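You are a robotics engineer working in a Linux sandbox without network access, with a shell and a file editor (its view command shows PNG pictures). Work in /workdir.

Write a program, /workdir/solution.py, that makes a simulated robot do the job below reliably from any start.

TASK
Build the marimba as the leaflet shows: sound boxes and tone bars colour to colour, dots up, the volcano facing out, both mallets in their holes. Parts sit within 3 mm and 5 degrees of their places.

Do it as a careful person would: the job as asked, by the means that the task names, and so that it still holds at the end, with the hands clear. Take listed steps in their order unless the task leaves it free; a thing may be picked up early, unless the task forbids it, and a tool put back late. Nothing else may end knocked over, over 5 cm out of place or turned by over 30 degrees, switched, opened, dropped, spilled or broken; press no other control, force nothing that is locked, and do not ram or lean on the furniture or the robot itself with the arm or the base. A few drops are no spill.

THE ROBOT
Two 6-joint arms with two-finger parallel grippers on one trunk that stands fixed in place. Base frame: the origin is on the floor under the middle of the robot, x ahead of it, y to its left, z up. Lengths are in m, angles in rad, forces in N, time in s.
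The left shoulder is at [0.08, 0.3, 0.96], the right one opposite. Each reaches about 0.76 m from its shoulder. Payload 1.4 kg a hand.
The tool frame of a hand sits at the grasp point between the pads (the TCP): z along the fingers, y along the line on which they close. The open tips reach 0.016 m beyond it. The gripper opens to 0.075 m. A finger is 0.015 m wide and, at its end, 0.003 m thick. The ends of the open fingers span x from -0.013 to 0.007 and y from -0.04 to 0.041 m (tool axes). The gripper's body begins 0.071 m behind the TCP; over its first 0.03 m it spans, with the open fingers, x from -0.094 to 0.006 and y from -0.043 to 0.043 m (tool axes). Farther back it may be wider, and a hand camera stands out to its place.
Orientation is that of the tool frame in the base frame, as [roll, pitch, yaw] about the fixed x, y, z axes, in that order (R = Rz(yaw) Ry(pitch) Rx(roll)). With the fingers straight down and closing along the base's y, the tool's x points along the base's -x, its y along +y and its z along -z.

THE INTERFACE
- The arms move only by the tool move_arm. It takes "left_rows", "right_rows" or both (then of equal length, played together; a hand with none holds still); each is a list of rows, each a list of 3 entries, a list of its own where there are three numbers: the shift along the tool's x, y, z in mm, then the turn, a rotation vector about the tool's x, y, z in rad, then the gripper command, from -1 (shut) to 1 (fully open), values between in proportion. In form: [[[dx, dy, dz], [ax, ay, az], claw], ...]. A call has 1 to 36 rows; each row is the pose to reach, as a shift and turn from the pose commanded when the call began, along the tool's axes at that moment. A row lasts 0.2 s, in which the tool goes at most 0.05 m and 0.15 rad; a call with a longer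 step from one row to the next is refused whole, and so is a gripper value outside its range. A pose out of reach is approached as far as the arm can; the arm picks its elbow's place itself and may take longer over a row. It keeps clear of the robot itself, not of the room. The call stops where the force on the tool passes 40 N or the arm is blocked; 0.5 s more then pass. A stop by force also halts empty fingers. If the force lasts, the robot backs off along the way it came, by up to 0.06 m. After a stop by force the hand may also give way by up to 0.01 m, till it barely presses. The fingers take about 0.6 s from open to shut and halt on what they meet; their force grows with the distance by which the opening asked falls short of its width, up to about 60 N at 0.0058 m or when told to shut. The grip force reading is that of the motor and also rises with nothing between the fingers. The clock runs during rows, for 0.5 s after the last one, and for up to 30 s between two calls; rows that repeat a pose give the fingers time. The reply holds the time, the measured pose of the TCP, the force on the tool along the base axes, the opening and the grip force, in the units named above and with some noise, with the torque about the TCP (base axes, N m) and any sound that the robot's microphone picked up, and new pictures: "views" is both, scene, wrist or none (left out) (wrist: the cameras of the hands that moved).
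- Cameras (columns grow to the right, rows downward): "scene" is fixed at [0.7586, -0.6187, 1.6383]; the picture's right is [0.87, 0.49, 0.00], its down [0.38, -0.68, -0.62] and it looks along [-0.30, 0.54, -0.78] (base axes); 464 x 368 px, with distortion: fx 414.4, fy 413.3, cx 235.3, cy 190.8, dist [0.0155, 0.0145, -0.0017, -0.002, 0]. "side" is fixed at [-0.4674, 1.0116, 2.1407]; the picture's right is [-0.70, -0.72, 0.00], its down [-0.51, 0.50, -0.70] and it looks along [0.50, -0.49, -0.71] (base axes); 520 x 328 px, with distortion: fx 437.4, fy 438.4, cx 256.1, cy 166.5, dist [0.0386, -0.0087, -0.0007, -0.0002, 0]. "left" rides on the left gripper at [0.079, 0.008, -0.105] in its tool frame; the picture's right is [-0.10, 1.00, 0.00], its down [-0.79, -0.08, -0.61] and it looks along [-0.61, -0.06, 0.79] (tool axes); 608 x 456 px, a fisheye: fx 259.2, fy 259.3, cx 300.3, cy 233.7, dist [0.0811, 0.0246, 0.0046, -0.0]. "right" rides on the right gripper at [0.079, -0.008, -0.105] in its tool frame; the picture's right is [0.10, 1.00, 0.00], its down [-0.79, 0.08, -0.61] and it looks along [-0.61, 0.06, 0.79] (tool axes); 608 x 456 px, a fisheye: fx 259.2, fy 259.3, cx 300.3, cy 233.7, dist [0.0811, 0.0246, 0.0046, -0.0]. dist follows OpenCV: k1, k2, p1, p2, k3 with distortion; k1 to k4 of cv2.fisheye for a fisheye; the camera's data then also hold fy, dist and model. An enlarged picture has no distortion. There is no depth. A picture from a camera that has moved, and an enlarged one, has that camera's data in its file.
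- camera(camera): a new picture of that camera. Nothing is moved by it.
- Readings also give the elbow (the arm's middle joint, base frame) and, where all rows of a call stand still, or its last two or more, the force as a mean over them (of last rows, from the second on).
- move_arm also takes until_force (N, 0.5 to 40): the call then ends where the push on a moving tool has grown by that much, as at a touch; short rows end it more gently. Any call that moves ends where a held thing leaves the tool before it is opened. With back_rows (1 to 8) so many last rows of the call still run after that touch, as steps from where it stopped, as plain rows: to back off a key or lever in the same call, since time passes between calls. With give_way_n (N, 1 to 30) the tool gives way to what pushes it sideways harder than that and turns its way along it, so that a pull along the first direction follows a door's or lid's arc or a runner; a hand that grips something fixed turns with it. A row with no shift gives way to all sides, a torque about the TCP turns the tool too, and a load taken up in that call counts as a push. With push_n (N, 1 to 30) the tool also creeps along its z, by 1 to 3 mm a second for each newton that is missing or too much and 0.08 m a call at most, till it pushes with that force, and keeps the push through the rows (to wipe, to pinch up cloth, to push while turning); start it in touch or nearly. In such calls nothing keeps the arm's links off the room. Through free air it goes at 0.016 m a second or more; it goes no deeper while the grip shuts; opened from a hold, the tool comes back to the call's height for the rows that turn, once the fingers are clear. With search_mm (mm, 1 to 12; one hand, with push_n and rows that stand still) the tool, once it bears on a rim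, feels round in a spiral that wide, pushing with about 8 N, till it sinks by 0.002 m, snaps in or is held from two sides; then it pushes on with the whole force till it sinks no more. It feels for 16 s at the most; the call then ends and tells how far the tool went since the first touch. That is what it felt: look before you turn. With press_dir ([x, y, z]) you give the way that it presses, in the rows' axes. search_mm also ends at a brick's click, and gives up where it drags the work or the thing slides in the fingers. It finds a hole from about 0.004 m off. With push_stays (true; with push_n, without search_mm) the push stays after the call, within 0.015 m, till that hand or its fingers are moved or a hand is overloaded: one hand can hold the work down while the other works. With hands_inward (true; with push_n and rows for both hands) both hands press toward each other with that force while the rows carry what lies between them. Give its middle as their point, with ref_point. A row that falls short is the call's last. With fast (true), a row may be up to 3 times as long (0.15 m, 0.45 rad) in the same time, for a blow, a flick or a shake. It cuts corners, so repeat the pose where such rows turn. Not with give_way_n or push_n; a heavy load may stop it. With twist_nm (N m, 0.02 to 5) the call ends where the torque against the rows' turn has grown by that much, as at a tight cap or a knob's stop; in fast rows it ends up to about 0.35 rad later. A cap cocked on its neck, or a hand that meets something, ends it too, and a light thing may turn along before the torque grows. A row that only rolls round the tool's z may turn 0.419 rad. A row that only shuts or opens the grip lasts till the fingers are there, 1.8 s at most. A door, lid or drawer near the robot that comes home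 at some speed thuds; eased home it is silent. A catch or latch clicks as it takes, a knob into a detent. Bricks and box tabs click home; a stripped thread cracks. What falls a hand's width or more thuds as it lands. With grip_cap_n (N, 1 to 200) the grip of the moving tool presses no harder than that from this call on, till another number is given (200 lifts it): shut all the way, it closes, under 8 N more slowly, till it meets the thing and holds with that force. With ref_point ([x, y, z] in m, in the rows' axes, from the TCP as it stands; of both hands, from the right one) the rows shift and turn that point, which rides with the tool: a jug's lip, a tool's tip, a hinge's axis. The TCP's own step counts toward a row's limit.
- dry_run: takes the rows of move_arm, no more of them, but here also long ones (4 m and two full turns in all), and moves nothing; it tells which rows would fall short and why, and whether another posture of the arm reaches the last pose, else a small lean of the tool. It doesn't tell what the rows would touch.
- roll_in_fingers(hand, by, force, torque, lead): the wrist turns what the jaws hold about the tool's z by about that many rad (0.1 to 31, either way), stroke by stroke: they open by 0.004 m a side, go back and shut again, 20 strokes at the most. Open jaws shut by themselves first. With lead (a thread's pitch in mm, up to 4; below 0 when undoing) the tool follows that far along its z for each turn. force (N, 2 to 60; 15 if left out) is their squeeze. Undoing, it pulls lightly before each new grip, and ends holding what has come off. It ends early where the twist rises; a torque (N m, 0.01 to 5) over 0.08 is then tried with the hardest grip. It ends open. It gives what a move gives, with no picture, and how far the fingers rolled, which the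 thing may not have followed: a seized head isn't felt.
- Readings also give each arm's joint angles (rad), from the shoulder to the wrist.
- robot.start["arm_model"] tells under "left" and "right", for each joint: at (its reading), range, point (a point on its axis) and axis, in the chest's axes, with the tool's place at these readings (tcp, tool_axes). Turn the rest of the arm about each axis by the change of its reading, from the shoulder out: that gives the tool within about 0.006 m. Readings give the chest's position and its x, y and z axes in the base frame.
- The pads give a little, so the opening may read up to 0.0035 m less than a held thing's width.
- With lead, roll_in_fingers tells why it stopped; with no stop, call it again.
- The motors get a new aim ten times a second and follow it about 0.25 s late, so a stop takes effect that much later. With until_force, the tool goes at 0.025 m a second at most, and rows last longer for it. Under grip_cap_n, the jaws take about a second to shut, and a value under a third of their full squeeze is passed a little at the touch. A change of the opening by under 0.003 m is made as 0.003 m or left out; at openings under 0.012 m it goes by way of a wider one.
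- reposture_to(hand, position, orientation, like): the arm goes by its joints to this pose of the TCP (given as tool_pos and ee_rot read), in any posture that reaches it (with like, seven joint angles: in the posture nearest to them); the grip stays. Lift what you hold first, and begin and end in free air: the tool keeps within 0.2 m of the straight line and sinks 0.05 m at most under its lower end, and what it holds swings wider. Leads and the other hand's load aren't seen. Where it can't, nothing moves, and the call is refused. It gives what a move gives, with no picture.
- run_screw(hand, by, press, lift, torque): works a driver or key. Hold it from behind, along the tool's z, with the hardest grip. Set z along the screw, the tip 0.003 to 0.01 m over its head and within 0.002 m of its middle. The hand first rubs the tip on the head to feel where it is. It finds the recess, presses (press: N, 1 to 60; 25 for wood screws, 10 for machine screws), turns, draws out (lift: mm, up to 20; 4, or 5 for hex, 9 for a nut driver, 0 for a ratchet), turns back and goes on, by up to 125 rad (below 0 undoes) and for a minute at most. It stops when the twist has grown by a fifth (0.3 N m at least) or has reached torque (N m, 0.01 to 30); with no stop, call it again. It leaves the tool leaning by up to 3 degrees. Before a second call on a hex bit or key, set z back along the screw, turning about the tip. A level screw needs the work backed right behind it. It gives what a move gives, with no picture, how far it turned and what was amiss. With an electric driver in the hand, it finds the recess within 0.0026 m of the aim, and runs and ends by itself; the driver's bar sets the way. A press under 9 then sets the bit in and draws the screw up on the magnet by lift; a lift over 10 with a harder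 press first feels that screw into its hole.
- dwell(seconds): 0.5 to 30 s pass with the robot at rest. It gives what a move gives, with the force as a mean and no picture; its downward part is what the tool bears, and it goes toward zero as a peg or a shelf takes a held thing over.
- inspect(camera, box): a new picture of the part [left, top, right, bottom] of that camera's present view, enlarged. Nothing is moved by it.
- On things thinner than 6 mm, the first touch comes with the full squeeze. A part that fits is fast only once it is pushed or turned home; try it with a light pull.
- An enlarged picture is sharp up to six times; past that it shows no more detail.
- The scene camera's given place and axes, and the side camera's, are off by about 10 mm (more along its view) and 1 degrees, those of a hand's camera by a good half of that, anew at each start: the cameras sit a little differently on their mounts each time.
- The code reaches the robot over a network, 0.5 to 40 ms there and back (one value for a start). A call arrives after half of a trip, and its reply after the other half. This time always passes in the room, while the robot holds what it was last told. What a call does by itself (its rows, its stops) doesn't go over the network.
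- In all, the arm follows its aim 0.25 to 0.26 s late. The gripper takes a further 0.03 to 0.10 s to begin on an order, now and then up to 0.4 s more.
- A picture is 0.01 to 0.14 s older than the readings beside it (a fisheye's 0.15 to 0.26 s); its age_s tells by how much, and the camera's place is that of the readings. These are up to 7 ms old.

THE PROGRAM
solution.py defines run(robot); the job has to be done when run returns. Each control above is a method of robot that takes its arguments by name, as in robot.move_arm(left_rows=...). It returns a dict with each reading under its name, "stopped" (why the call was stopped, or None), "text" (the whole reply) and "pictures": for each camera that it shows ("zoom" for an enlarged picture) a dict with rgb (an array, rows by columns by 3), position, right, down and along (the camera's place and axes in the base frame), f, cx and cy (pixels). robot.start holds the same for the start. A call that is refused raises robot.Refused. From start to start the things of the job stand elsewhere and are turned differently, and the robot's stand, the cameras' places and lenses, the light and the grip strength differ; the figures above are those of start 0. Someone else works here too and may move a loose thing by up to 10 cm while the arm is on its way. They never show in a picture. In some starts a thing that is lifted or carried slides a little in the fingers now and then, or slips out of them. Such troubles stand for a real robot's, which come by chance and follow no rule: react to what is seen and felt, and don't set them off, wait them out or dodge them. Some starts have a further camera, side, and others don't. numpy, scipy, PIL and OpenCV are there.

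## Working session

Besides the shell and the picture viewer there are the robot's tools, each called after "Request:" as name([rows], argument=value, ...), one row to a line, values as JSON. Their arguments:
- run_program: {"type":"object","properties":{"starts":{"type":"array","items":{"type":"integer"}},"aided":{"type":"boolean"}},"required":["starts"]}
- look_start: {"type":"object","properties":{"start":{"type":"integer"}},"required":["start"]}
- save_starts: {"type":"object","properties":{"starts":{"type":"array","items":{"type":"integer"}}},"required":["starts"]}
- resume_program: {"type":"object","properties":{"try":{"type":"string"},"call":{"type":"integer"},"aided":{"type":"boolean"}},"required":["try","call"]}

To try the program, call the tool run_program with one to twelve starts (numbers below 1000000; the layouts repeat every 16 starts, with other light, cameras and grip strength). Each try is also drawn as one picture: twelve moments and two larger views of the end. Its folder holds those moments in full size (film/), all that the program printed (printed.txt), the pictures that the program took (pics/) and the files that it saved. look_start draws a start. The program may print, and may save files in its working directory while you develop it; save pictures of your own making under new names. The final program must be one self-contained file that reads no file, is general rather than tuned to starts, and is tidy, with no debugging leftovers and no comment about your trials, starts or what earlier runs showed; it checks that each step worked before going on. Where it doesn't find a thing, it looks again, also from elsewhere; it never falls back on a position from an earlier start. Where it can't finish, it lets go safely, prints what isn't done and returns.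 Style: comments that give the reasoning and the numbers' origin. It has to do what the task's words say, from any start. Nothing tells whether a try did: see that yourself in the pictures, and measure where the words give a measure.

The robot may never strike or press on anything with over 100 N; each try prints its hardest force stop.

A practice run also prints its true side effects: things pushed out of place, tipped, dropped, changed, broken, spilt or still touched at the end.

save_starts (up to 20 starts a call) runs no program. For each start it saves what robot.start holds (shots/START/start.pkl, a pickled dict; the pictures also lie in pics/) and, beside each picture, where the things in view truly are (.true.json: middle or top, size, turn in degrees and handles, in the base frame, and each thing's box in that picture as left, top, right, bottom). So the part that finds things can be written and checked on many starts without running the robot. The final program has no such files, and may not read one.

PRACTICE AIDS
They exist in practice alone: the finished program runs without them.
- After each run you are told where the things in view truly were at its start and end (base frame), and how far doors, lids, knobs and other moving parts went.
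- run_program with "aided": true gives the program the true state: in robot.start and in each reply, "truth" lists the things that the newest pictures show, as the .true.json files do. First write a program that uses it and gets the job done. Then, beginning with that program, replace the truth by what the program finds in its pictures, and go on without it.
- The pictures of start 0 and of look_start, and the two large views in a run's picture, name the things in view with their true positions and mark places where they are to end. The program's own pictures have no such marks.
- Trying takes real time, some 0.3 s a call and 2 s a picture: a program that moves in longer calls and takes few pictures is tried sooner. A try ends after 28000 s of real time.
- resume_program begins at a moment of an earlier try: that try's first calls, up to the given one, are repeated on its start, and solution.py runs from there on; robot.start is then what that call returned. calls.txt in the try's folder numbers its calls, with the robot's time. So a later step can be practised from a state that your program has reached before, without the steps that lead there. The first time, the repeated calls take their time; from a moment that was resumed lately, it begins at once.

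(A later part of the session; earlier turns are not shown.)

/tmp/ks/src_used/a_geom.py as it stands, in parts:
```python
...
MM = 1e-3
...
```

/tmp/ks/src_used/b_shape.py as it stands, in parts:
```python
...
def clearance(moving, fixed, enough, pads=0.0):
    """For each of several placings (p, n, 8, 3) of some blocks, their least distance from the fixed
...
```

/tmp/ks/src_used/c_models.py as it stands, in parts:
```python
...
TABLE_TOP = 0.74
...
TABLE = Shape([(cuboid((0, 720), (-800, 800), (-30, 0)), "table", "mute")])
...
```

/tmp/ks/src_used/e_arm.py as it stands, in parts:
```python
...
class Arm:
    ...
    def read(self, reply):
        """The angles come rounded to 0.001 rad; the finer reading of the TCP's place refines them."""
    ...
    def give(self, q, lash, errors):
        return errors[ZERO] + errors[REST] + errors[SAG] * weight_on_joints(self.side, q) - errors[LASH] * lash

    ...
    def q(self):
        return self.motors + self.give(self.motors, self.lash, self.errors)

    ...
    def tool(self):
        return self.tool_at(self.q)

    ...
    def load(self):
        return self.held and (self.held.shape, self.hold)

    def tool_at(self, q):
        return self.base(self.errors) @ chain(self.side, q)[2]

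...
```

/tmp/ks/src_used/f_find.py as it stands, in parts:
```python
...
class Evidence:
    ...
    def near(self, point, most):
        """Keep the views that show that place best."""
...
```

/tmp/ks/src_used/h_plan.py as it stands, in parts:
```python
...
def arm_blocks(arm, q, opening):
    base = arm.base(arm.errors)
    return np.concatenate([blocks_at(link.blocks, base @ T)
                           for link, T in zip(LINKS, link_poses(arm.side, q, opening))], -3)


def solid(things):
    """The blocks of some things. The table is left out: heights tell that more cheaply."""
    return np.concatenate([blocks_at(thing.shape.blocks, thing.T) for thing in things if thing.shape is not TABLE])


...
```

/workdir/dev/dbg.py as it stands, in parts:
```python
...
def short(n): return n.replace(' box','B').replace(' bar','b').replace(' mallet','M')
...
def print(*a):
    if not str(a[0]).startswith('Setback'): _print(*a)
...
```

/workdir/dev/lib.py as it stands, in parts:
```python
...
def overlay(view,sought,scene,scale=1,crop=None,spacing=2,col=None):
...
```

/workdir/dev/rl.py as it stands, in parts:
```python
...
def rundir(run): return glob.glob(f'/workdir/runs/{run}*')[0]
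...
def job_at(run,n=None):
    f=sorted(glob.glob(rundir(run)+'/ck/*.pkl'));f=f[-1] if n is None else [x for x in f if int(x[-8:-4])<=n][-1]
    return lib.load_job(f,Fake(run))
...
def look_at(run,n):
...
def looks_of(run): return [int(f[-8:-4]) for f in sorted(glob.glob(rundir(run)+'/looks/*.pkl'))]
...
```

```bash
cd /workdir/dev; export OMP_NUM_THREADS=1; cat > rm.py <<'EOF'
"looks of several runs side by side: RUN:N ..."
from rl import *
ims=[];H=next((int(x[1:]) for x in sys.argv[1:] if x[0]=='H'),330)
for a in sys.argv[1:]:
    if ':' not in a: continue
    run,n=a.split(':');n=max(k for k in looks_of(run) if k<=int(n));things,views=look_at(run,n);sc=list(things.values());so=[t for t in sc if t.name not in('table','trunk','leaflet')]
    for v in views[:(9 if 'all' in sys.argv else 1)]:
        k=H/v.size[1];im=np.ascontiguousarray(overlay(v,so,sc,scale=k,spacing=4/k)[:H]);im=np.pad(im,((0,H-len(im)),(0,0),(0,0)));cv2.putText(im,f'{run[-2:]}:{n}',(5,20),0,.6,(0,255,255),2);ims.append(im)
lines=[[]]
for r in ims:
    if sum(x.shape[1] for x in lines[-1])+r.shape[1]>1600: lines.append([])
    lines[-1].append(r)
lines=[np.hstack(l) for l in lines];W=max(l.shape[1] for l in lines)
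cv2.imwrite('/workdir/v/s2.png',np.vstack([np.pad(l,((0,0),(0,W-l.shape[1]),(0,0))) for l in lines]))
EOF
python rm.py 018_start23:120 018_start23:389 018_start26:392 018_start21:452 018_start25:372 018_start20:362 018_start21:345 018_start22:302 H390; cd ..; for a in 23:110:124 23:378:392 26:384:401 21:440:454 25:362:374; do IFS=: read s a b <<< $a; echo == $s; awk -F'[][ ]' -v a=$a -v b=$b '$2>=a && $2<=b' runs/018_start$s/log.txt | grep -v haul | cut -c1-170 | sed -E 's/ t[0-9]+ r[0-9]+//; s/eye \[[^]]*\]//'; done
```

```text
== 23
[110] doubt rack 0.17/112 colour 2.97
[110] look l 3  frame 0.79/871 0.1; rack 0.17/112 0.1; orangeB 0.74/281 1.0 
[110] put orange box [-0.6 -0.9  0.3] 0.8deg
[110] DO | yellowB R2.4
[113] doubt rack 0.47/141 colour 3.19
[113] look r 1  frame 0.79/364 0.2; rack 0.47/141 0.1; yellowB 0.88/184 0.6 
[115] doubt rack 0.27/123 colour 2.99
[115] look r 1  frame 0.69/273 0.0; rack 0.27/123 0.1; yellowB 0.89/228 0.5 
[119] reached yellow box miss 0.6 room 1.1 open 51 off(tool) [-0.3 -0.3  0.1] q [1.01, 0.66, 1.74, 0.87, 1.72, -0.8]
[120] closed 0.0/46.0
[122] SETBACK the jaws don't hold the yellow box as planned
[122] DO | yellowB R3.6
[124] doubt rack 0.50/147 colour 3.30
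[124] look r 1  frame 0.81/374 0.1; rack 0.50/147 0.6; yellowB 0.96/160 3.0 
[124] SETBACK from close by the yellow box lies otherwise
[124] DO | yellowB L5.9h
== 23
[381] doubt purple bar 0.51/139 colour 3.58
[381] look r 3  frame 0.83/784 0.1; tealB 0.79/366 0.9 
[381] nudged teal box went [   0.2 -106.4   -0. ] 0deg planned [  3.2 -83.4   0. ] -11deg
[381] DO | tealB R3.4
[384] doubt purple bar 0.53/157 colour 2.27
[384] look r 1  frame 0.64/183 0.4; tealB 0.77/167 0.3 
[389] reached teal box miss 11.8 room 1.5 open 51 off(tool) [ 8.2  5.3 -5.6] q [-0.23, 0.77, 2.0, 0.89, 1.05, 0.69]
[391] SETBACK the fingers don't get round the teal box
[391] DO | tealB R3.9h
== 26
[386] look l 3  frame 0.79/923 0.2; purpleB 0.75/143 0.7 
[386] put purple box [-0.2  0.2  0.5] 0.8deg
[386] DO | pinkB L3.0h
[388] doubt pink box 0.30/167 colour 1.98
[388] look l 1  frame 0.66/34 0.2; pinkB 0.30/167 0.8 
[390] doubt pink box 0.29/171 colour 1.64
[390] look l 1  frame 0.69/32 0.1; pinkB 0.29/171 1.0 
[391] reached pink box miss 1.5 room 5.0 open 48 off(tool) [ 0.9 -0.8 -0.8] q [-0.55, 1.03, 1.03, 0.94, 1.45, -0.7]
[392] closed 0.0/30.0
[394] SETBACK the jaws don't hold the pink box as planned
[394] DO | pinkB L2.6h
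[396] doubt pink box 0.29/175 colour 1.59
[396] look l 1  frame 0.72/30 0.0; pinkB 0.29/175 1.5 
[399] reached pink box miss 27.1 room 5.0 open 40 off(tool) [-10.9   5.2 -24. ] q [-0.56, 1.01, 1.13, 0.7, 1.34, -0.67]
[401] SETBACK the fingers don't get round the pink box
[401] DO | pinkB L3.1h
== 21
[445] doubt rack 0.42/187 colour 3.46
[445] doubt yellow bar 0.49/132 colour 4.55
[445] look l 3  frame 0.81/584 0.5; rack 0.42/187 0.1; yellowb 0.49/132 0.9; secondM 0.15/39 1.6; purpleB 0.70/377 1.4 
[445] nudged purple box went [  5.1 106.7   0. ] -19deg planned [ -5.7 102.    0. ] -1deg
[445] DO | purpleB L4.6h
[448] doubt frame 0.32/84 colour 2.43
[448] look l 1  frame 0.32/84 0.3; purpleB 0.64/199 0.4 
[452] reached purple box miss 12.1 room 1.1 open 42 off(tool) [ 0.6  9.2 -7.1] q [0.19, 0.35, 2.28, 0.54, 1.42, -1.81]
[454] SETBACK the fingers don't get round the purple box
[454] DO | purpleB L6.2h
== 25
[365] look l 2  frame 0.76/624 1.1; pinkB 0.07/28 
[365] nudged frame went [22.3  5.5 -0. ] -6deg planned [31.1 -0.5  0. ] -3deg
[365] DO | tealB L3.9h
[367] doubt frame 0.20/107 colour 2.28
[367] look l 1  frame 0.20/107 0.3; tealB 0.83/137 0.1; orangeB 0.41/56 
[369] doubt frame 0.24/124 colour 2.02
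[369] look l 1  frame 0.24/124 0.1; tealB 0.85/144 0.6; orangeB 0.29/47 
[372] reached teal box miss 13.0 room 1.5 open 42 off(tool) [-10.    0.7  -7.9] q [0.69, 0.57, 1.96, 0.09, 1.51, -0.08]
[374] SETBACK the fingers don't get round the teal box
[374] DO | tealB L5.9h
```

View /workdir/v/s2.png

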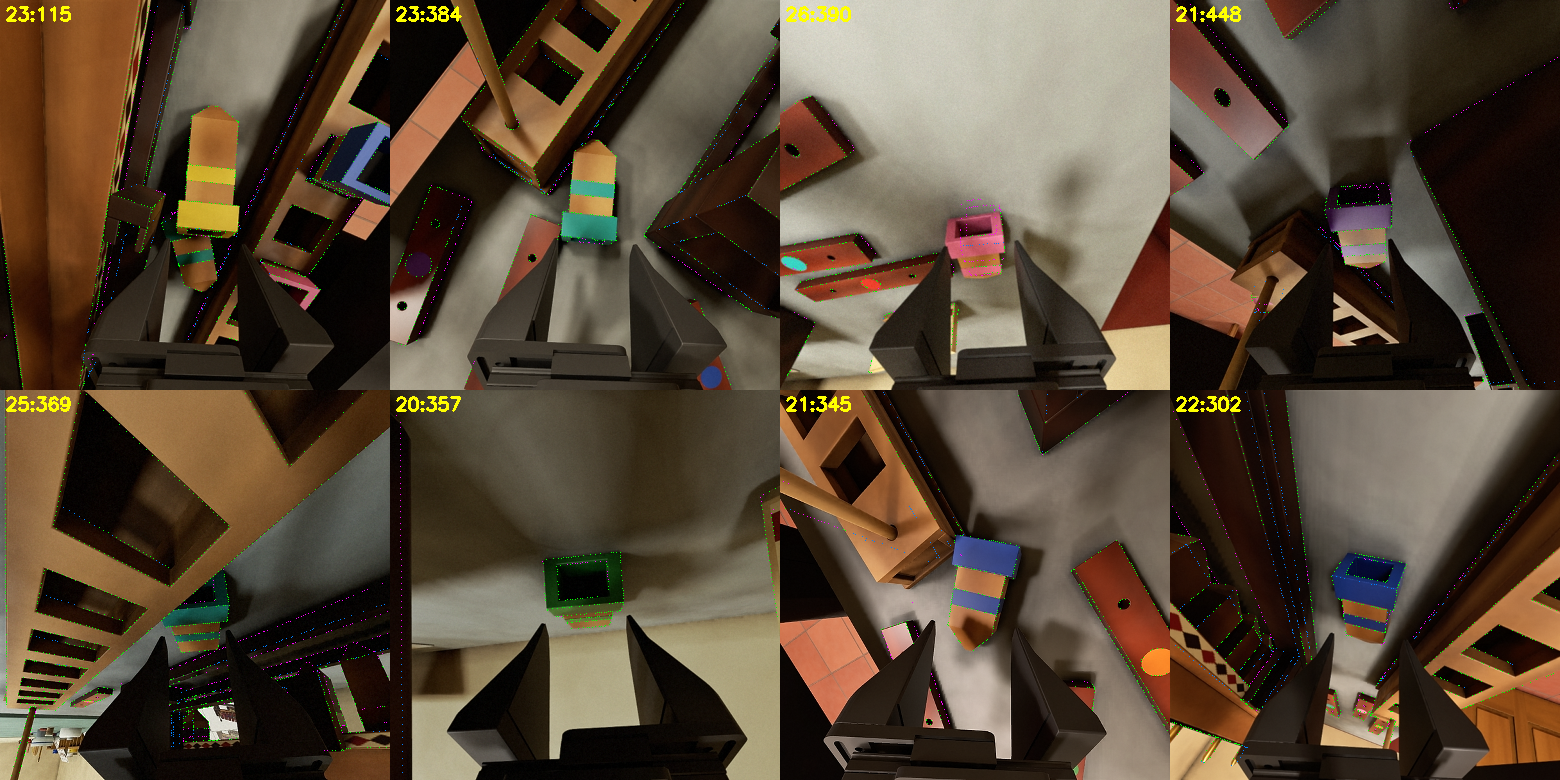

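```bash
cd /workdir; cat src/h_plan.py
```

```text
# ======================================================================================
# Planning: how to hold a part, how to get in and out with it, and how to get from here to there
# ======================================================================================

# The room that each block of a link is given even in the tightest place (fingers from tip to root,
# hand, wrist, forearm, upper arm), and what is asked for on top of that on the way between places.
PADS = MM * np.array([1, 0.5, 0.5, 2] * 2 + [5, 7, 7, 7, 7, 7] + [10] * 3 + [15] * 3)
HAND_BLOCKS = 14
ROOMY, TRANSIT_ROOM = 5 * MM, 16 * MM
SELF_PAD = 7 * MM       # rows fall short up to 5 mm off the trunk, and aims lie a little beyond their goals
# Points of a finger's pad, as x and z of the tool, and the one by which a grasp is aimed.
PAD_POINTS, PINCH = MM * grid((-4, 0, 4), (-5, -1, 3, 7, 10.5)), np.array([0, 0, 6 * MM])
# About how far (m) the hand moves for a radian of each joint.
LEVERS = np.array([0.45, 0.5, 0.4, 0.25, 0.2, 0.12])
WAY_STEPS = np.arange(0, 0.17, 0.005)

# A way leads out of a tight place, whose last stretch is `narrow` long. A stop is the hand round a part.
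Way = collections.namedtuple("Way", "direction length narrow cost")
Stop = collections.namedtuple("Stop", "arm pose grasp opening room empty_way loaded_way cost")


def hand_blocks(tool, opening):
    return np.concatenate([blocks_at(link.blocks, T) for link, T in zip(LINKS, hand_poses(tool, opening))], -3)


def arm_blocks(arm, q, opening):
    base = arm.base(arm.errors)
    return np.concatenate([blocks_at(link.blocks, base @ T)
                           for link, T in zip(LINKS, link_poses(arm.side, q, opening))], -3)


def solid(things):
    """The blocks of some things. The table is left out: heights tell that more cheaply."""
    return np.concatenate([blocks_at(thing.shape.blocks, thing.T) for thing in things if thing.shape is not TABLE])


def distance(thing, other, enough):
    return clearance(solid([thing])[None], solid([other]), enough)[0]


def strain(q, margin):
    """A price for postures near a joint's end or with the elbow nearly straight, where aims are less exact."""
    return 0.6 * np.clip(1 - margin / 0.15, 0, 1) ** 2 + 0.8 * np.clip(1 - (q[..., 2] - LOWEST[2]) / 0.5, 0, 1) ** 2


def tightness(room):
    return 2 * (1 - np.clip(room / ROOMY, 0, 1)) ** 2


def traits(tools):
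    """Numbers in which poses of the tool that work much alike lie within 1 of each other."""
    return np.concatenate([spot(tools, PINCH) / 0.012, tools[..., :3, 1] / 0.5, tools[..., :3, 2] / 0.3], -1)


def assorted(tools, costs, count):
    """The index of some poses: the cheapest, then again and again the cheapest of those unlike the chosen."""
    marks, costs, chosen = traits(tools), np.array(costs, float), []
    while len(chosen) < min(count, len(costs)) and np.isfinite(costs.min()):
        chosen.append(costs.argmin())
        unlike = norm(marks - marks[chosen[-1]])
        costs += np.where(unlike < 0.7, np.inf, np.exp(-unlike ** 2 / 6))
    return np.array(chosen, int)


class Grasps:
    """Ways to pinch a part: the tool's pose T in the part's axes, the width and a cost. Of each, `lean`
    is how the tool stands off that pose while the jaws close; the part then turns into line."""

    def __init__(self, T, width, cost, number=None, lean=None):
        self.T, self.width, self.cost = np.asarray(T), np.asarray(width), np.asarray(cost)
        self.number = np.arange(len(T)) if number is None else number
        self.lean = np.broadcast_to(np.eye(4), self.T.shape) if lean is None else lean

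    def __len__(self):
        return len(self.T)

    def __getitem__(self, chosen):
        return Grasps(*(column[chosen] for column in (self.T, self.width, self.cost, self.number, self.lean)))

    def leaning(self, angles):
        """The same grasps, each also rolled about one fingertip, so that the other finger goes deeper."""
        more, angles = self[np.tile(np.arange(len(self)), len(angles))], np.repeat(angles, len(self))
        tip = np.c_[np.zeros(len(more)), -np.sign(angles) * more.width / 2, np.full(len(more), FINGER_TIP * MM)]
        more.lean, more.cost = shift(tip) @ pose(rx(angles)) @ shift(-tip), more.cost + 0.4 * (angles != 0) + 4 * np.abs(angles)
        return more


def pinches_across(block, axis):
    """Tool poses that close along an axis of a block, and the share of the pads that bears in each."""
    low, high, others = block.min(0), block.max(0), [(axis + 1) % 3, (axis + 2) % 3]
    spans = [np.linspace(low[k] + 2 * MM, high[k] - 2 * MM, int(np.clip((high[k] - low[k]) / 0.008, 3, 9)) | 1)
             if k != axis and high[k] - low[k] > 0.009 else [(low[k] + high[k]) / 2] for k in range(3)]
    closing = np.eye(3)[:, [others[1], axis, others[0]]] @ rz(np.array([0, np.pi]))
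    R = (closing[:, None] @ ry(np.arange(0, 360, 10) * DEG)).reshape(-1, 3, 3)
    T = (pose(R, grid(*spans)[:, None]) @ shift(-PINCH)).reshape(-1, 4, 4)
    pad = carry(T, np.insert(PAD_POINTS, 1, 0, 1))[..., others]
    bearing = ((pad > low[others] - 0.01 * MM) & (pad < high[others] + 0.01 * MM)).all(-1).mean(-1)
    return T[bearing > 0.35], np.full((bearing > 0.35).sum(), high[axis] - low[axis]), bearing[bearing > 0.35]


@functools.cache
def grasps_of(shape):
    """The cost grows as less of the pads bears and as the lever to the part's middle grows."""
    found = [pinches_across(block, axis) for block in shape.blocks[:2] for axis in range(3)
             if np.ptp(block[:, axis]) < 0.05 and (axis < 2 or len(shape.blocks) == 1)]
    T, width, bearing = (np.concatenate(column) for column in zip(*found))
    fits = clearance(hand_blocks(T, width + MM), shape.blocks, MM, np.where(PADS > 2 * MM, PADS, 0)[:HAND_BLOCKS]) > 0
    T, width, bearing = T[fits], width[fits], bearing[fits]
    if shape is MALLET:
        T = (pose(rz(np.arange(0, 90, 30) * DEG))[:, None] @ T).reshape(-1, 4, 4)
        width, bearing = np.tile(width, 3), np.tile(bearing, 3)
    return Grasps(T, width, 2 * (1 - bearing) ** 2 + (norm(spot(T, PINCH) - shape.middle) / 0.1) ** 2)


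class Space:
    """What an arm has to keep clear of. A load is a shape and its pose in the tool's frame."""

    def __init__(self, arm, things, edge):
        self.arm, self.fixed, self.edge = arm, solid(things), edge

    def room(self, q, opening, enough=TRANSIT_ROOM, also=None):
        """The room beyond its pads that the arm has in some postures. Fingertips may go right down to the table.
        The robot shuns its own trunk by the motors' angles, so near the trunk those must be clear too."""
        blocks = arm_blocks(self.arm, q, opening)
        heights = blocks[..., 2].min(-1) - TABLE_TOP
        room = np.where(PADS < 2 * MM, np.minimum(4 * heights, heights + 4 * MM), heights - PADS).min(-1)
        fixed = self.fixed if also is None else np.concatenate([self.fixed, also])
        room[room > 0] = np.minimum(room[room > 0], clearance(blocks[room > 0], fixed, enough, PADS))
        near = (room > 0) & (blocks[:, :HAND_BLOCKS, :, 0].min((1, 2)) < TRUNK.high[0] + 0.03)
        if near.any():
            hand = hand_blocks(chain(self.arm.side, q[near] - self.arm.errors[ZERO])[2], np.broadcast_to(opening, len(q))[near])
            room[near] = np.minimum(room[near], clearance(hand, TRUNK.blocks, enough, SELF_PAD))
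        return np.minimum(room, enough)

    def load_room(self, q, load, chosen=slice(None)):
        blocks = blocks_at(load[0].blocks, self.arm.tool_at(q) @ load[1])
        return np.minimum(clearance(blocks, self.fixed[chosen], TRANSIT_ROOM), blocks[..., 2].min((1, 2)) - TABLE_TOP)

    def way_out(self, tool, opening, load=None, also=None):
        """The best straight way from a tight place into the open, if there is one.
        Blocks that the load sits deep in are a socket, and out of a socket the only way is up."""
        back, inward = -tool[:3, 2], unit((0.06 - tool[0, 3], -0.3 * self.arm.side - tool[1, 3], 0))
        directions, socket = [back, unit(back + UP), UP, unit(back + inward / 2)], np.zeros(len(self.fixed), bool)
        if load:
            own = blocks_at(load[0].blocks, tool @ load[1])
            socket = clearance(self.fixed[:, None], own, MM) < -4 * MM
            slants = [unit(UP + rz(turn) @ inward * 0.7) for turn in np.array([0, 1, -1, 2]) * np.pi / 2]
            directions = [UP] if socket.any() else [UP, unit(back + UP), back, *slants]
        best = None
        for rank, direction in enumerate(directions):
            q, margin = self.arm.solve(shift(np.outer(WAY_STEPS, direction)) @ tool)
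            q = q[:leading(margin > 0)]
            if len(q) < 3:
                continue
            room = self.room(q, opening, also=also)
            passable, squeeze = room > min(room[0], ROOMY) * 0.7 - 0.3 * MM, 0
            if load:
                beside = self.load_room(q, load, ~socket)
                passable &= beside > min(beside[0], 0) - 1.5 * MM
                squeeze, room = max(-beside[2:].min(), 0), np.minimum(room, self.load_room(q, load))
            worth = (room - 0.04 * WAY_STEPS[:len(q)])[:max(leading(passable), 1)]
            end = int(worth.argmax())
            cost = 0.1 * rank + (1 - room[end] / TRANSIT_ROOM) ** 2 + squeeze / (2 * MM)
            if end > 1 and room[end] > 3 * MM and (best is None or cost < best.cost):
                tight = end - leading(room[end:0:-1] > min(room[0], ROOMY) + 2 * MM)
                best = Way(direction, WAY_STEPS[end], WAY_STEPS[min(tight + 1, end)], cost)
            if best and best.cost < 0.1 * rank + 0.15:
                break
        return best


class Route:
    """A way for an arm between two postures. The room asked for grows from what the ends have.
    A load stays low and over the table, in case it slips."""

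    def __init__(self, space, start, goal, opening, load):
        self.space, self.arm, self.opening, self.load = space, space.arm, opening, load
        self.ends, self.rng, self.wish = np.array([start, goal]), np.random.default_rng(0), 0.9 * TRANSIT_ROOM
        self.at_ends = self.room(self.ends) - 0.25 * np.abs(self.room(self.ends)) - MM

    def room(self, q):
        room = self.space.room(q, self.opening)
        return np.minimum(room, self.space.load_room(q, self.load)) if self.load else room

    def lack(self, q):
        asked = np.minimum((self.at_ends + 0.2 * norm((q[:, None] - self.ends) * LEVERS)).min(1), self.wish)
        if not self.load:
            return asked - self.room(q)
        x, y, _ = spot(self.arm.tool_at(np.vstack([self.ends, q])) @ self.load[1], self.load[0].middle).T
        beyond = np.maximum(min(*x[:2] - 0.015, self.space.edge + 0.04) - x, np.abs(y) - max(*np.abs(y[:2]) + 0.03, 0.55))
        return np.maximum(asked - self.room(q), beyond[2:])

    @staticmethod
    def line(a, b):
        return np.linspace(a, b, int(norm((b - a) * LEVERS) / 0.008) + 2)

    def within_range(self, q):
        return np.clip(q, self.arm.lowest + 0.02, self.arm.highest - 0.02)

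    def cloud(self, count):
        """Free postures above the straight line, and `count` more that are scattered about those."""
        shares = np.concatenate([np.repeat(np.linspace(0, 1, 5), 6), np.clip(self.rng.uniform(-0.2, 1.2, count), 0, 1)])
        rises = np.concatenate([np.tile([0.02, 0.05, 0.09, 0.13, 0.17, 0.22], 5), self.rng.uniform(0, 0.25, count)])
        below = self.arm.tool_at(self.ends[0] + np.outer(shares, self.ends[1] - self.ends[0]))
        nodes = self.arm.solve(shift(np.outer(rises, UP)) @ below)[0]
        nodes[30:] += self.rng.normal(0, 0.07, (count, 6)) * self.rng.random((count, 1)) / LEVERS
        nodes = self.within_range(nodes)
        return nodes[self.lack(nodes) <= 0]

    def groped(self, tries):
        """The corners of some free way, if trees that are grown at random from both ends meet."""
        def grow(tree, target):
            branch = min(tree, key=lambda branch: norm((branch[-1] - target) * LEVERS))
            points = self.line(branch[-1], target)[1:]
            free = leading(self.lack(points) <= 0)
            tree += [branch + [points[free - 1]]] if free > 1 or free == len(points) else []
            return free == len(points)

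        trees, hints = [[[end]] for end in self.ends], np.vstack([self.cloud(100), OUTLOOKS])
        for k in range(tries):
            own, other = trees[k % 2], trees[1 - k % 2]
            base = hints[self.rng.integers(len(hints))] if k % 6 < 2 else own[self.rng.integers(len(own))][-1]
            size = len(own)
            grow(own, self.within_range(base + self.rng.normal(0, 0.05, 6) / LEVERS))
            if len(own) > size and grow(other, own[-1][-1]):
                return trees[0][-1] + trees[1][-1][-2::-1]
        return None

    def shortest(self, between, sure=False):
        """The corners of the shortest way through some postures, or None; if `sure`, they make a free way
        as they stand. A link is only tested once it is on the shortest way, and where it fails, all that pass near fail too."""
        nodes = np.vstack([self.ends[0], *between, self.ends[1]])
        heights, spans = self.arm.tool_at(nodes)[:, 2, 3] - TABLE_TOP, norm((nodes[:, None] - nodes) * LEVERS) + 1e-9
        lengths = (spans + 0.03) * (1 + bool(self.load) * (heights + heights[:, None]))
        free, barred = np.eye(len(nodes), k=1, dtype=bool) & sure, np.zeros(spans.shape, bool)
        for _ in range(100):
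            before, path = dijkstra(np.where(barred & ~free, np.inf, lengths), indices=0, return_predecessors=True)[1], [len(nodes) - 1]
            while path[0] > 0:
                path.insert(0, before[path[0]])
            link = next((link for link in zip(path, path[1:]) if not free[link]), None) if path[0] == 0 else ()
            if not link:
                return nodes[path] if link is None else None
            points = self.line(*nodes[list(link)])
            lacking = self.lack(points)
            free[link], barred[link] = lacking.max() <= 0, True
            if lacking.max() > 0:
                far = norm((nodes - points[lacking.argmax()]) * LEVERS)
                ahead = (far[:, None] ** 2 - far ** 2 + spans ** 2) / (2 * spans)
                share = np.clip(ahead, 0, spans)
                barred |= far[:, None] ** 2 - share * (2 * ahead - share) < min(lacking.max() + 0.015, 0.7 * far[[0, -1]].min()) ** 2
        return nodes if sure else None

    def rows(self):
        corners = self.shortest(self.cloud(0))
        corners = self.shortest(self.cloud(100)) if corners is None else corners
        for self.wish, tries in ((self.wish, 200), (8 * MM, 300), (3 * MM, 500)):
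            found = corners is None and self.groped(tries)
            if found:
                corners = self.shortest([q for a, b in zip(found, found[1:]) for q in ((a + b) / 2, b)][:-1], True)
        if corners is None:
            raise Setback(f"the {self.arm.name} arm has no clear way")
        return [q for a, b in zip(corners, corners[1:]) for q in paced(self.line(a, b), self.room)]


def paced(line, room):
    """Rows along a line of postures: shorter where there is little room, and toward the line's end,
    since the arm trails its aim and would cut the corner."""
    along = norm((line - line[0]) * LEVERS)
    longest = min(0.04, 0.12 * along[-1] / max(np.abs(line[-1] - line[0]).max(), 1e-6))
    steps = np.minimum(np.clip(2.5 * room(line), 0.008, max(longest, 0.008)), 0.008 + 0.9 * (along[-1] - along))
    rows = np.append(0, np.cumsum(np.diff(along) / steps[1:]))
    shares = np.interp(np.linspace(0, rows[-1], int(rows[-1]) + 2)[1:], rows, np.linspace(0, 1, len(line)))
    return line[0] + np.outer(shares, line[-1] - line[0])


class Stops:
    """The ways in which an arm can have its fingers round a part that stands at one of some poses,
    cheapest first: the grasps, the part's poses, the openings to come and go with, and the costs."""

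    def __init__(self, space, shape, poses, grasps, slacks, prices=0.0, lifts=True):
        self.space, self.shape, self.lifts, self.checked, arm = space, shape, lifts, {}, space.arm
        place, number = (index.ravel() for index in np.meshgrid(np.arange(len(poses)), np.arange(len(grasps))))
        tools = poses[place] @ (grasps.T @ grasps.lean)[number]
        down = np.nonzero(tools[:, 2, 2] < 0.1)[0]
        (q, q_up), margins = arm.solve(np.array([tools[down], shift(0.02 * UP) @ tools[down]]))
        good = margins.min(0) > 0.01
        place, grasps, q = place[down[good]], grasps[number[down[good]]], q[good]
        cost = (grasps.cost + np.broadcast_to(prices, len(poses))[place]
                + strain(q, margins[0, good]) + 0.3 * strain(q_up[good], margins[1, good]))
        room, opening, widening = np.zeros(len(q)), np.zeros(len(q)), np.arange(len(q))
        for slack in slacks:
            wide = np.minimum(grasps.width[widening] + slack, FULL_OPENING)
            found = np.minimum(space.room(q[widening], wide, ROOMY), (wide - grasps.width[widening]) / 2 - MM)
            better = found > room[widening]
            widening = widening[better]
            room[widening], opening[widening] = found[better], wide[better]
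        cost = cost + tightness(room)
        order = np.argsort(np.where(room > 0, cost, np.inf))[:(room > 0).sum()]
        self.grasps, self.place, self.opening = grasps[order], place[order], opening[order]
        self.poses, self.cost, self.room = poses[self.place], cost[order], room[order]

    def __len__(self):
        return len(self.cost)

    def __getitem__(self, k):
        """One of them with its ways, or None if the hand can't get in, or not out with the part."""
        if k not in self.checked:
            grasp, opening = self.grasps.T[k] @ self.grasps.lean[k], self.opening[k]
            tool = self.poses[k] @ grasp
            loaded = self.space.way_out(tool, self.grasps.width[k], (self.shape, inv(grasp))) if self.lifts else Way(UP, 0, 0, 0)
            empty = loaded and self.space.way_out(tool, opening, also=blocks_at(self.shape.blocks, self.poses[k]))
            self.checked[k] = empty and Stop(self.space.arm, self.poses[k], self.grasps[[k]], opening, self.room[k],
                                             empty, loaded, self.cost[k] + empty.cost + loaded.cost)
        return self.checked[k]

    def some(self, count):
        """A few unlike each other, with their ways: neighbours tend to fail alike."""
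        return [self[k] for k in assorted(self.poses @ self.grasps.T, self.cost, count) if self[k]]

    def best(self, count=25):
        return min(self.some(count), key=lambda stop: stop.cost, default=None)
```

```bash
cd /workdir/dev; export OMP_NUM_THREADS=1; cat > rp.py <<'EOF'
"replay moves: RUN:a:b ..."
from rl import *
for arg in sys.argv[1:]:
    run,a,b=arg.split(':');a,b=int(a),int(b);job=job_at(run,b+4);w=job.world;M=pickle.load(open(rundir(run)+'/moves.pkl','rb'))
    n=max(k for k in looks_of(run) if k<=b);T=pickle.load(open(rundir(run)+f'/looks/{n:04d}.pkl','rb'))[0]
    for k,t in T.items():
        if k in w.things: w[k].T=t
    print('==',arg)
    for n,side,m0,a0,aims,m1,held,fn in M:
        if a<=n<=b:
            arm=w.arms['right' if side==1 else 'left'];q=m1+arm.give(m1,np.zeros(6),arm.errors);tool=arm.tool_at(q);op=float(os.environ.get('OP',45))*MM
            B=arm_blocks(arm,q[None],op)[0];near=[]
            for t in w.scene:
                if t.shape is TABLE: continue
                d=clearance(B[:,None],solid([t]),.008)
                if d.min()<.005: near.append(f'{lib.short(t.name)}#{d.argmin()}:{d.min()*1000:.1f}')
            print(n,fn,len(aims),'tcp',tool[:3,3]*1000,'aim-read',np.round((aims[-1]-m1)*1000).astype(int),'low %.1f'%((B[...,2].min()-TABLE_TOP)*1000),*near)
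    print('tool z',tool[:3,2],'y',tool[:3,1])
EOF
OP=51 python rp.py 018_start23:114:120 018_start23:383:389; OP=42 python rp.py 018_start21:447:452 018_start25:368:372; OP=51 python rp.py 018_start20:356:362
```

```text
== 018_start23:114:120
114 follow 10 tcp [290.19 -47.37 827.3 ] aim-read [ -7  26  12 -13  16 -15] low 73.7
116 settle 3 tcp [287.64 -49.4  828.76] aim-read [ -3   0   2  17   1 -17] low 75.4
117 settle 3 tcp [288.54 -47.97 828.11] aim-read [  0   0   0 -24   0  -2] low 74.6
118 follow 8 tcp [290.16 -53.15 797.05] aim-read [-12  27  10 -12   0 -16] low 43.5 frame#1:1.6 pinkB#5:2.1 yellowB#0:2.3
119 settle 3 tcp [291.2  -54.9  797.77] aim-read [-8  2  0 -2  0 22] low 44.2 frame#1:1.0 pinkB#5:3.4 yellowB#4:1.9
120 grip 2 tcp [290.76 -54.7  797.87] aim-read [-2  0  0 -1  0  0] low 44.3 frame#1:1.4 pinkB#5:3.1 yellowB#4:2.3
tool z [ 0.06 -0.19 -0.98] y [-0.97 -0.25 -0.01]
== 018_start23:383:389
383 follow 38 tcp [ 319.21 -277.84  800.26] aim-read [ -8  24  -9 -18 -15  23] low 37.1
385 settle 3 tcp [ 314.32 -278.3   803.03] aim-read [ 0  2  0 16 17  0] low 39.3
386 settle 3 tcp [ 315.34 -278.58  801.73] aim-read [ -2   0   0 -24  15  23] low 38.8
387 follow 8 tcp [ 307.22 -251.8   782.79] aim-read [  9  37  19 -43  31  15] low 14.4 tealB#0:-0.7
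388 settle 3 tcp [ 306.95 -252.63  782.21] aim-read [  2  39   0 -41  62   2] low 14.0 tealB#0:-1.3
389 settle 3 tcp [ 306.87 -252.41  782.01] aim-read [  0  41   0 -45  67   0] low 13.5 tealB#0:-1.5
tool z [-0.3   0.59 -0.76] y [0.88 0.48 0.02]
== 018_start21:447:452
447 follow 60 tcp [361.05 275.69 795.81] aim-read [ -1 -30  15 -22  16   0] low 42.4
449 settle 3 tcp [361.29 272.94 795.07] aim-read [ -1  -2   0 -22 -17   0] low 41.6
450 follow 7 tcp [369.89 265.87 779.5 ] aim-read [  3  39  26 -12  16  15] low 25.3 purpleB#0:-3.6
451 settle 3 tcp [368.49 268.03 779.33] aim-read [-9 43  5 37  3  4] low 25.4 purpleB#0:-3.6
452 settle 3 tcp [368.33 267.88 779.04] aim-read [-9 49  0 42  0  0] low 25.1 purpleB#0:-3.8
tool z [-0.03 -0.14 -0.99] y [ 0.91 -0.41  0.03]
== 018_start25:368:372
368 follow 7 tcp [387.94  34.58 794.47] aim-read [  7  25 -24 -27 -13 -12] low 40.3 rack#0:4.7
370 follow 7 tcp [402.1   22.47 783.47] aim-read [  9  50 -16 -29  19  20] low 29.3 tealB#4:2.6
371 settle 3 tcp [401.91  22.62 783.14] aim-read [ 1 52  0  0  2 19] low 29.1 tealB#4:2.5
372 settle 3 tcp [401.72  22.16 783.06] aim-read [-1 56  0  1  0 17] low 29.0 tealB#4:2.1
tool z [ 0.35 -0.36 -0.86] y [ 0.71  0.7  -0.  ]
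== 018_start20:356:362
356 follow 11 tcp [732.62 328.57 786.91] aim-read [ -6  19  17 -33  16 -13] low 33.7 greenB#0:3.6
358 settle 3 tcp [733.61 327.4  788.69] aim-read [ -1   5  -8 -31   4   0] low 35.5
359 settle 3 tcp [736.34 326.1  789.92] aim-read [ -2  -4   5 -27   0  16] low 36.7
360 follow 8 tcp [738.79 326.04 763.14] aim-read [ -1  39 -31  -8   0 -18] low 10.1 greenB#0:2.0
361 settle 3 tcp [733.7  325.77 753.99] aim-read [ 0 -5 15 -5  0 19] low 0.6 greenB#4:1.6
362 settle 3 tcp [733.7  325.74 754.45] aim-read [  1   4  -9 -34 -17   1] low 1.1 greenB#4:1.6
tool z [ 0.74 -0.15 -0.66] y [ 0.19  0.98 -0.01]
```

```bash
cd /workdir; python - <<'EOF'
import re,glob,collections
R=collections.defaultdict(list)
for f in sorted(glob.glob('runs/01[58]*/log.txt')):
    L=open(f).read().splitlines()
    for i,l in enumerate(L):
        m=re.search(r'reached (\w+ ?\w*) miss ([\d.]+) room ([\d.]+) open (\d+)',l)
        if m:
            c=re.search(r'closed ([\d.]+)/([\d.]+)',L[i+1]);room=float(m[3]);miss=float(m[2])
            res='blocked' if miss>5 else 'ok' if c and -4<float(c[1])-float(c[2])<6 else 'badclose'
            k=('<1.6' if room<1.6 else '<3.1' if room<3.1 else '<4.9' if room<4.9 else '5')
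            R[k].append((res,f[5:16],m[1],miss,l[1:5]))
for k,v in R.items(): print(k,collections.Counter(x[0] for x in v),[(x[1][-2:],x[4].split()[0],x[0][:3]) for x in v if x[0]!='ok'])
EOF
for a in 19:735:875; do IFS=: read s a b <<< $a; echo == $s; awk -F'[][ ]' -v a=$a -v b=$b '$2>=a && $2<=b' runs/018_start$s/log.txt | grep -v doubt | cut -c1-150 | sed -E 's/ t[0-9]+ r[0-9]+//; s/eye \[[^]]*\]//' | head -42; done
```

```text
5 Counter({'ok': 166, 'blocked': 13, 'badclose': 4}) [('7/', '599', 'blo'), ('7/', '617', 'blo'), ('7/', '993', 'blo'), ('7/', '1003', 'blo'), ('7/', '1013', 'blo'), ('7/', '1035', 'blo'), ('7/', '1047', 'blo'), ('7/', '1181', 'blo'), ('7/', '1193', 'blo'), ('24', '110', 'bad'), ('24', '122', 'blo'), ('24', '133', 'bad'), ('26', '391', 'bad'), ('26', '399', 'blo'), ('26', '407', 'blo'), ('26', '415', 'bad'), ('26', '424', 'blo')]
<1.6 Counter({'ok': 13, 'blocked': 9, 'badclose': 1}) [('7/', '349', 'blo'), ('7/', '626', 'blo'), ('7/', '648', 'blo'), ('20', '373', 'blo'), ('21', '452', 'blo'), ('21', '462', 'blo'), ('23', '119', 'bad'), ('23', '389', 'blo'), ('24', '103', 'blo'), ('25', '372', 'blo')]
<3.1 Counter({'ok': 12, 'blocked': 7, 'badclose': 1}) [('7/', '608', 'blo'), ('7/', '638', 'blo'), ('7/', '1023', 'blo'), ('7/', '1205', 'blo'), ('20', '362', 'blo'), ('21', '473', 'blo'), ('23', '398', 'blo'), ('23', '408', 'bad')]
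<4.9 Counter({'ok': 27, 'blocked': 1}) [('7/', '587', 'blo')]
== 19
[738] haul [-0.3  0.3  0.7] [0. 0. 0.] [12.4, -3.1, 2.0]
[739] haul [ 0.9 -0.8  0.3] [-0.  0.  0.] [12.6, -1.6, 1.9]
[740] haul [0.  0.6 0.4] [ 0.1 -0.1  0. ] [12.7, -2.7, 1.8]
[741] haul [ 0.1 -0.1  1. ] [0.1 0.  0. ] [12.2, -2.3, 1.5]
[742] haul [-0.6 -1.1  0.8] [0.1 0.  0. ] [11.1, -1.2, 0.9]
[743] haul [-1.2 -0.   1.5] [ 0.  -0.1  0. ] [11.2, -1.2, 1.0]
[744] haul [-2.   0.  -0.6] [-0.1 -0.1  0. ] [11.4, -1.1, 1.7]
[745] haul [1.7 1.4 2.7] [-0.4 -0.1  0. ] [11.3, -1.7, 1.0]
[746] haul [-2.6 -0.3  0.5] [-0.2  0.   0. ] [10.7, -0.6, 0.8]
[753] look l 3  frame 0.67/605 0.2; redb 0.72/319 0.4; orangeB 0.38/31 
[753] nudged red bar went [0.1 2.3 0. ] -0deg planned [-11.1  96.9   0. ] -14deg
[753] SETBACK the red bar hardly moved
[754] search red bar 5 457 10.9 0.43 0.23
[754] options [(10.9)]
[754] DO | push* redb L(-33,101)
[757] look l 2  frame 0.72/552 0.3; redb 0.53/216 0.1; panel 0.44/80; secondM 0.84/238 0.1 
[760] haul [-1.8  1.4 -0.3] [0. 0. 0.] [15.2, 0.1, 1.0]
[761] haul [-0.6  2.2 -0.7] [-0.2  0.2  0. ] [14.5, 1.0, 1.4]
[762] haul [-1.5 -0.3 -0.6] [-0.3  0.5  0. ] [12.7, 0.9, 0.8]
[763] haul [-2.  -0.3 -0.4] [-0.5  0.4  0. ] [7.6, -0.1, -0.3]
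[764] haul [-0.  -1.6  1.6] [-0.8  0.4  0. ] [13.2, 3.0, 0.8]
[765] haul [-1.1 -3.5  1.7] [-0.8  0.2  0. ] [9.7, 2.0, -1.1]
[766] haul [8.1 1.5 6.8] [-0.9 -0.3  0. ] [5.7, 1.1, -2.2]
[767] haul [ 0.5 -2.  -1. ] [ 0.2 -0.1  0. ] [2.5, 0.4, -2.9]
[768] haul [-0.9  1.3 -1.7] [ 0.2 -0.3  0. ] [10.8, 3.0, 0.0]
[774] look l 3  frame 0.68/399 0.1; redb 0.73/284 2.8; panel 0.46/53 
[774] nudged red bar went [-0.5  4.7  0. ] -1deg planned [-10.2  97.2   0. ] -14deg
[774] SETBACK the red bar hardly moved
[775] search red bar 5 475 12.6 0.425 0.192
[775] options [(12.6)]
[775] DO | push* redb L(-31,101)
[779] look l 3  frame 0.63/623 0.1; redb 0.76/325 0.4; panel 0.45/69; secondM 0.90/179 0.1 
[782] haul [0.  1.2 0.6] [0. 0. 0.] [12.1, -2.0, 0.8]
[783] haul [ 0.2  2.4 -0.4] [0.  0.2 0. ] [11.8, -2.0, 1.4]
[784] haul [-2.6  1.2 -1.4] [0.  0.5 0. ] [10.5, -2.2, 1.2]
[785] haul [-1.  -2.4 -1.2] [-0.3  0.6  0. ] [11.0, -0.6, 0.4]
[786] haul [ 2.4 -3.2  3.4] [-0.4  0.3  0. ] [11.6, -0.7, 0.1]
[787] haul [ 1.6 -0.1  2.5] [-0.1 -0.1  0. ] [11.0, -0.3, 0.7]
[788] haul [-0.3  1.8  1.4] [ 0.1 -0.1  0. ] [11.2, 0.1, 0.4]
[789] haul [-0.1 -1.6  0.9] [0.1 0.1 0. ] [10.3, 0.2, 1.5]
[790] haul [-0.8  1.5  1.7] [ 0.  -0.1  0. ] [11.6, 0.4, 0.5]
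[797] look l 3  frame 0.83/464 0.1; redb 0.80/319 0.2 
```

```bash
cd /workdir/dev; export OMP_NUM_THREADS=1; python rm.py 018_start19:757 018_start19:774 018_start19:875 018_start20:343 all H300; cd ..; grep -E "nudged" runs/018_start*/log.txt | sed -E 's/runs.018_start//; s/.log.txt:\[([0-9]+) [^]]*\] nudged/ \1/; s/ +-?0\. ?\]/]/g; s/  +/ /g' > /tmp/n.txt; grep -hE "DO \| (push|drag)" runs/018_start*/log.txt | wc -l; wc -l /tmp/n.txt; for s in 19 20 21 22 23 24 25 26; do grep -E "nudged|DO \| (push|drag)" runs/018_start$s/log.txt | sed -E 's/^\[([0-9]+) [^]]*\] DO \|/@'$s':\1/; s/^\[[^]]*\] nudged [a-z ]* went//; s/ +-?0\. ?\]/]/g; s/\.[0-9]?//g; s/  +/ /g; s/planned/p/; s/deg//g' | tr -d '\n' | tr '@' '\n'; done
```

```text
59
54 /tmp/n.txt

19:321 drag blueB R(19,-48) [ 13 -36] -1 p [ 14 -38] 0
19:342 drag blueB R(-3,-128) [ -7 -65] 6 p [ -2 -103] 0
19:366 push blueB L(-3,-26) [-6 -7] -7 p [ -6 -24] -6
19:383 drag blueB R(-1,-52) [ -0 -49] -2 p [ -0 -40] 0
19:448 drag purpleB L(-2,-128) [ -1 -113] -4 p [ -1 -102] 0
19:473 drag purpleB L(11,-11) [ 6 -7] -0 p [ 6 -8] 5
19:489 drag purpleB L(-1,-38) [ 2 -29] -1 p [ -0 -30] -0
19:729 push* redb L(-34,101) [0 2] -0 p [-11 96] -14
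19:754 push* redb L(-33,101) [-0 4] -1 p [-10 97] -14
19:775 push* redb L(-31,101) [ 0 11] -1 p [-7 97] -14
19:798 push* redb L(-28,102) [-0 7] -1 p [-6 98] -14
19:821 push* redb L(-34,17) [-25 6] 9 p [-34 16] 1
19:838 push* redb L(-2,38) [-0 5] 1 p [-2 37] 0
19:856 push* redb L(-68,-5)
20:202 push* greenB L(-41,98) [-0 43] -77 p [-15 74] -47
20:225 push* greenB L(-29,-43) [ -4 -20] 40 p [-13 -31] 25
20:244 push* greenB L(-22,47) [-8 34] -30 p [-19 47] -6
20:262 push* greenB L(-11,-11) [-4 -8] 15 p [-8 -9] 6
20:375 drag greenB L(-36,13) [-23 3] -0 p [-28 10] -2
20:393 drag greenB L(-28,26)
20:417 drag greenB L(-38,36) [-8 15] 16 p [-30 29] 1
20:436 drag greenB L(-21,48) [0 0] 0 p [-16 25] -19
20:453 drag greenB L(-15,35) [-0 -0] -0 p [-11 24] 10
20:468 drag greenB L(-15,35) [-0 0] -0 p [-12 27] 0
20:483 drag greenB L(-15,35)
21:154 drag yellowB R(26,-0) [12 8 0] 2 p [18 0 -0] -5
21:173 drag yellowB R(24,-10) [ 8 0 -0] 2 p [14 -7 0] -8
21:191 push rack R(38,-0) [ 18 -14 -0] 4 p [27 1 0] 4
21:271 drag tealB L(25,-8) [11 -4] 0 p [20 -6] -0
21:345 push blueB R(-18,-49) [-19 -27] -16 p [-24 -41] -14
21:421 drag purpleB L(-8,128) [ 5 106] -19 p [ -5 102] -1
21:519 push rack R(65,-19)
22:265 drag blueB R(1,106) [2 1] 3 p [ 0 84] 0
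22:283 push rack R(-38,0) [-25 0] -5 p [-34 1] -2
22:346 push frame R(-106,6) [-0 -0] -0 p [-94 11] -7
22:374 push frame R(9,24) [ 0 0] -0 p [ 3 22] 2
22:396 push frame R(-9,24) [-0 0] -0 p [-4 23] -1
22:414 push frame L(-24,10) [ 0 -0] -0 p [-19 7] 2
22:435 push frame R(-120,44)
22:466 push frame R(-73,45) [-54 37] 12 p [-73 42] 2
22:487 push frame R(-10,24) [-1 6] -1 p [-3 22] -2
22:506 push frame R(-10,24) [-2 8] -0 p [-6 24] -1
23:329 drag tealB L(1,-128) [ -1 -100] -1 p [ 0 -102] 0
23:355 drag tealB R(1,-106) [ 0 -106] 0 p [ 3 -83] -11
23:748 push tealb L(-36,-11) [-28 -6] -5 p [-36 -10] -2
23:766 push tealb L(-34,18) [-20 9] 7 p [-33 18] 2
23:781 push tealb L(-49,-17) [-23 -16] 24 p [-28 -18] 17
24:228 drag greenB L(-1,52) [-2 19] 2 p [ 0 41] 2
24:596 drag yellowb L(19,48) [ 9 22 -0] 0 p [10 23 0] -0
24:617 push yellowb L(16,1) [ 5 -2 0] -6 p [ 9 -1 0] -5
24:778 push pinkb L(-98,-40) [-43 -27] 50 p [-57 -34] 43
24:910 push frame L(38,1) [23 -1] -6 p [22 -4] -4
24:931 push frame R(2,26) [-0 0] 0 p [ 5 24] -1
25:351 push frame L(38,2) [22 5] -6 p [31 -0] -3
25:376 push tealB L(-39,-77) [-61 -57] -32 p [-15 -64] 37
25:472 push frame R(-86,9) [-39 5] -10 p [-48 14] -10
25:494 drag blueB R(12,-127) [ 17 -63] 1 p [ 9 -101] 0
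26:153 drag redB L(48,-119) [ 20 -5 -10] 5 p [ 39 -94 0] 1
26:784 push blueb R(-51,9) [-40 5] 2 p [-52 8] -0
```

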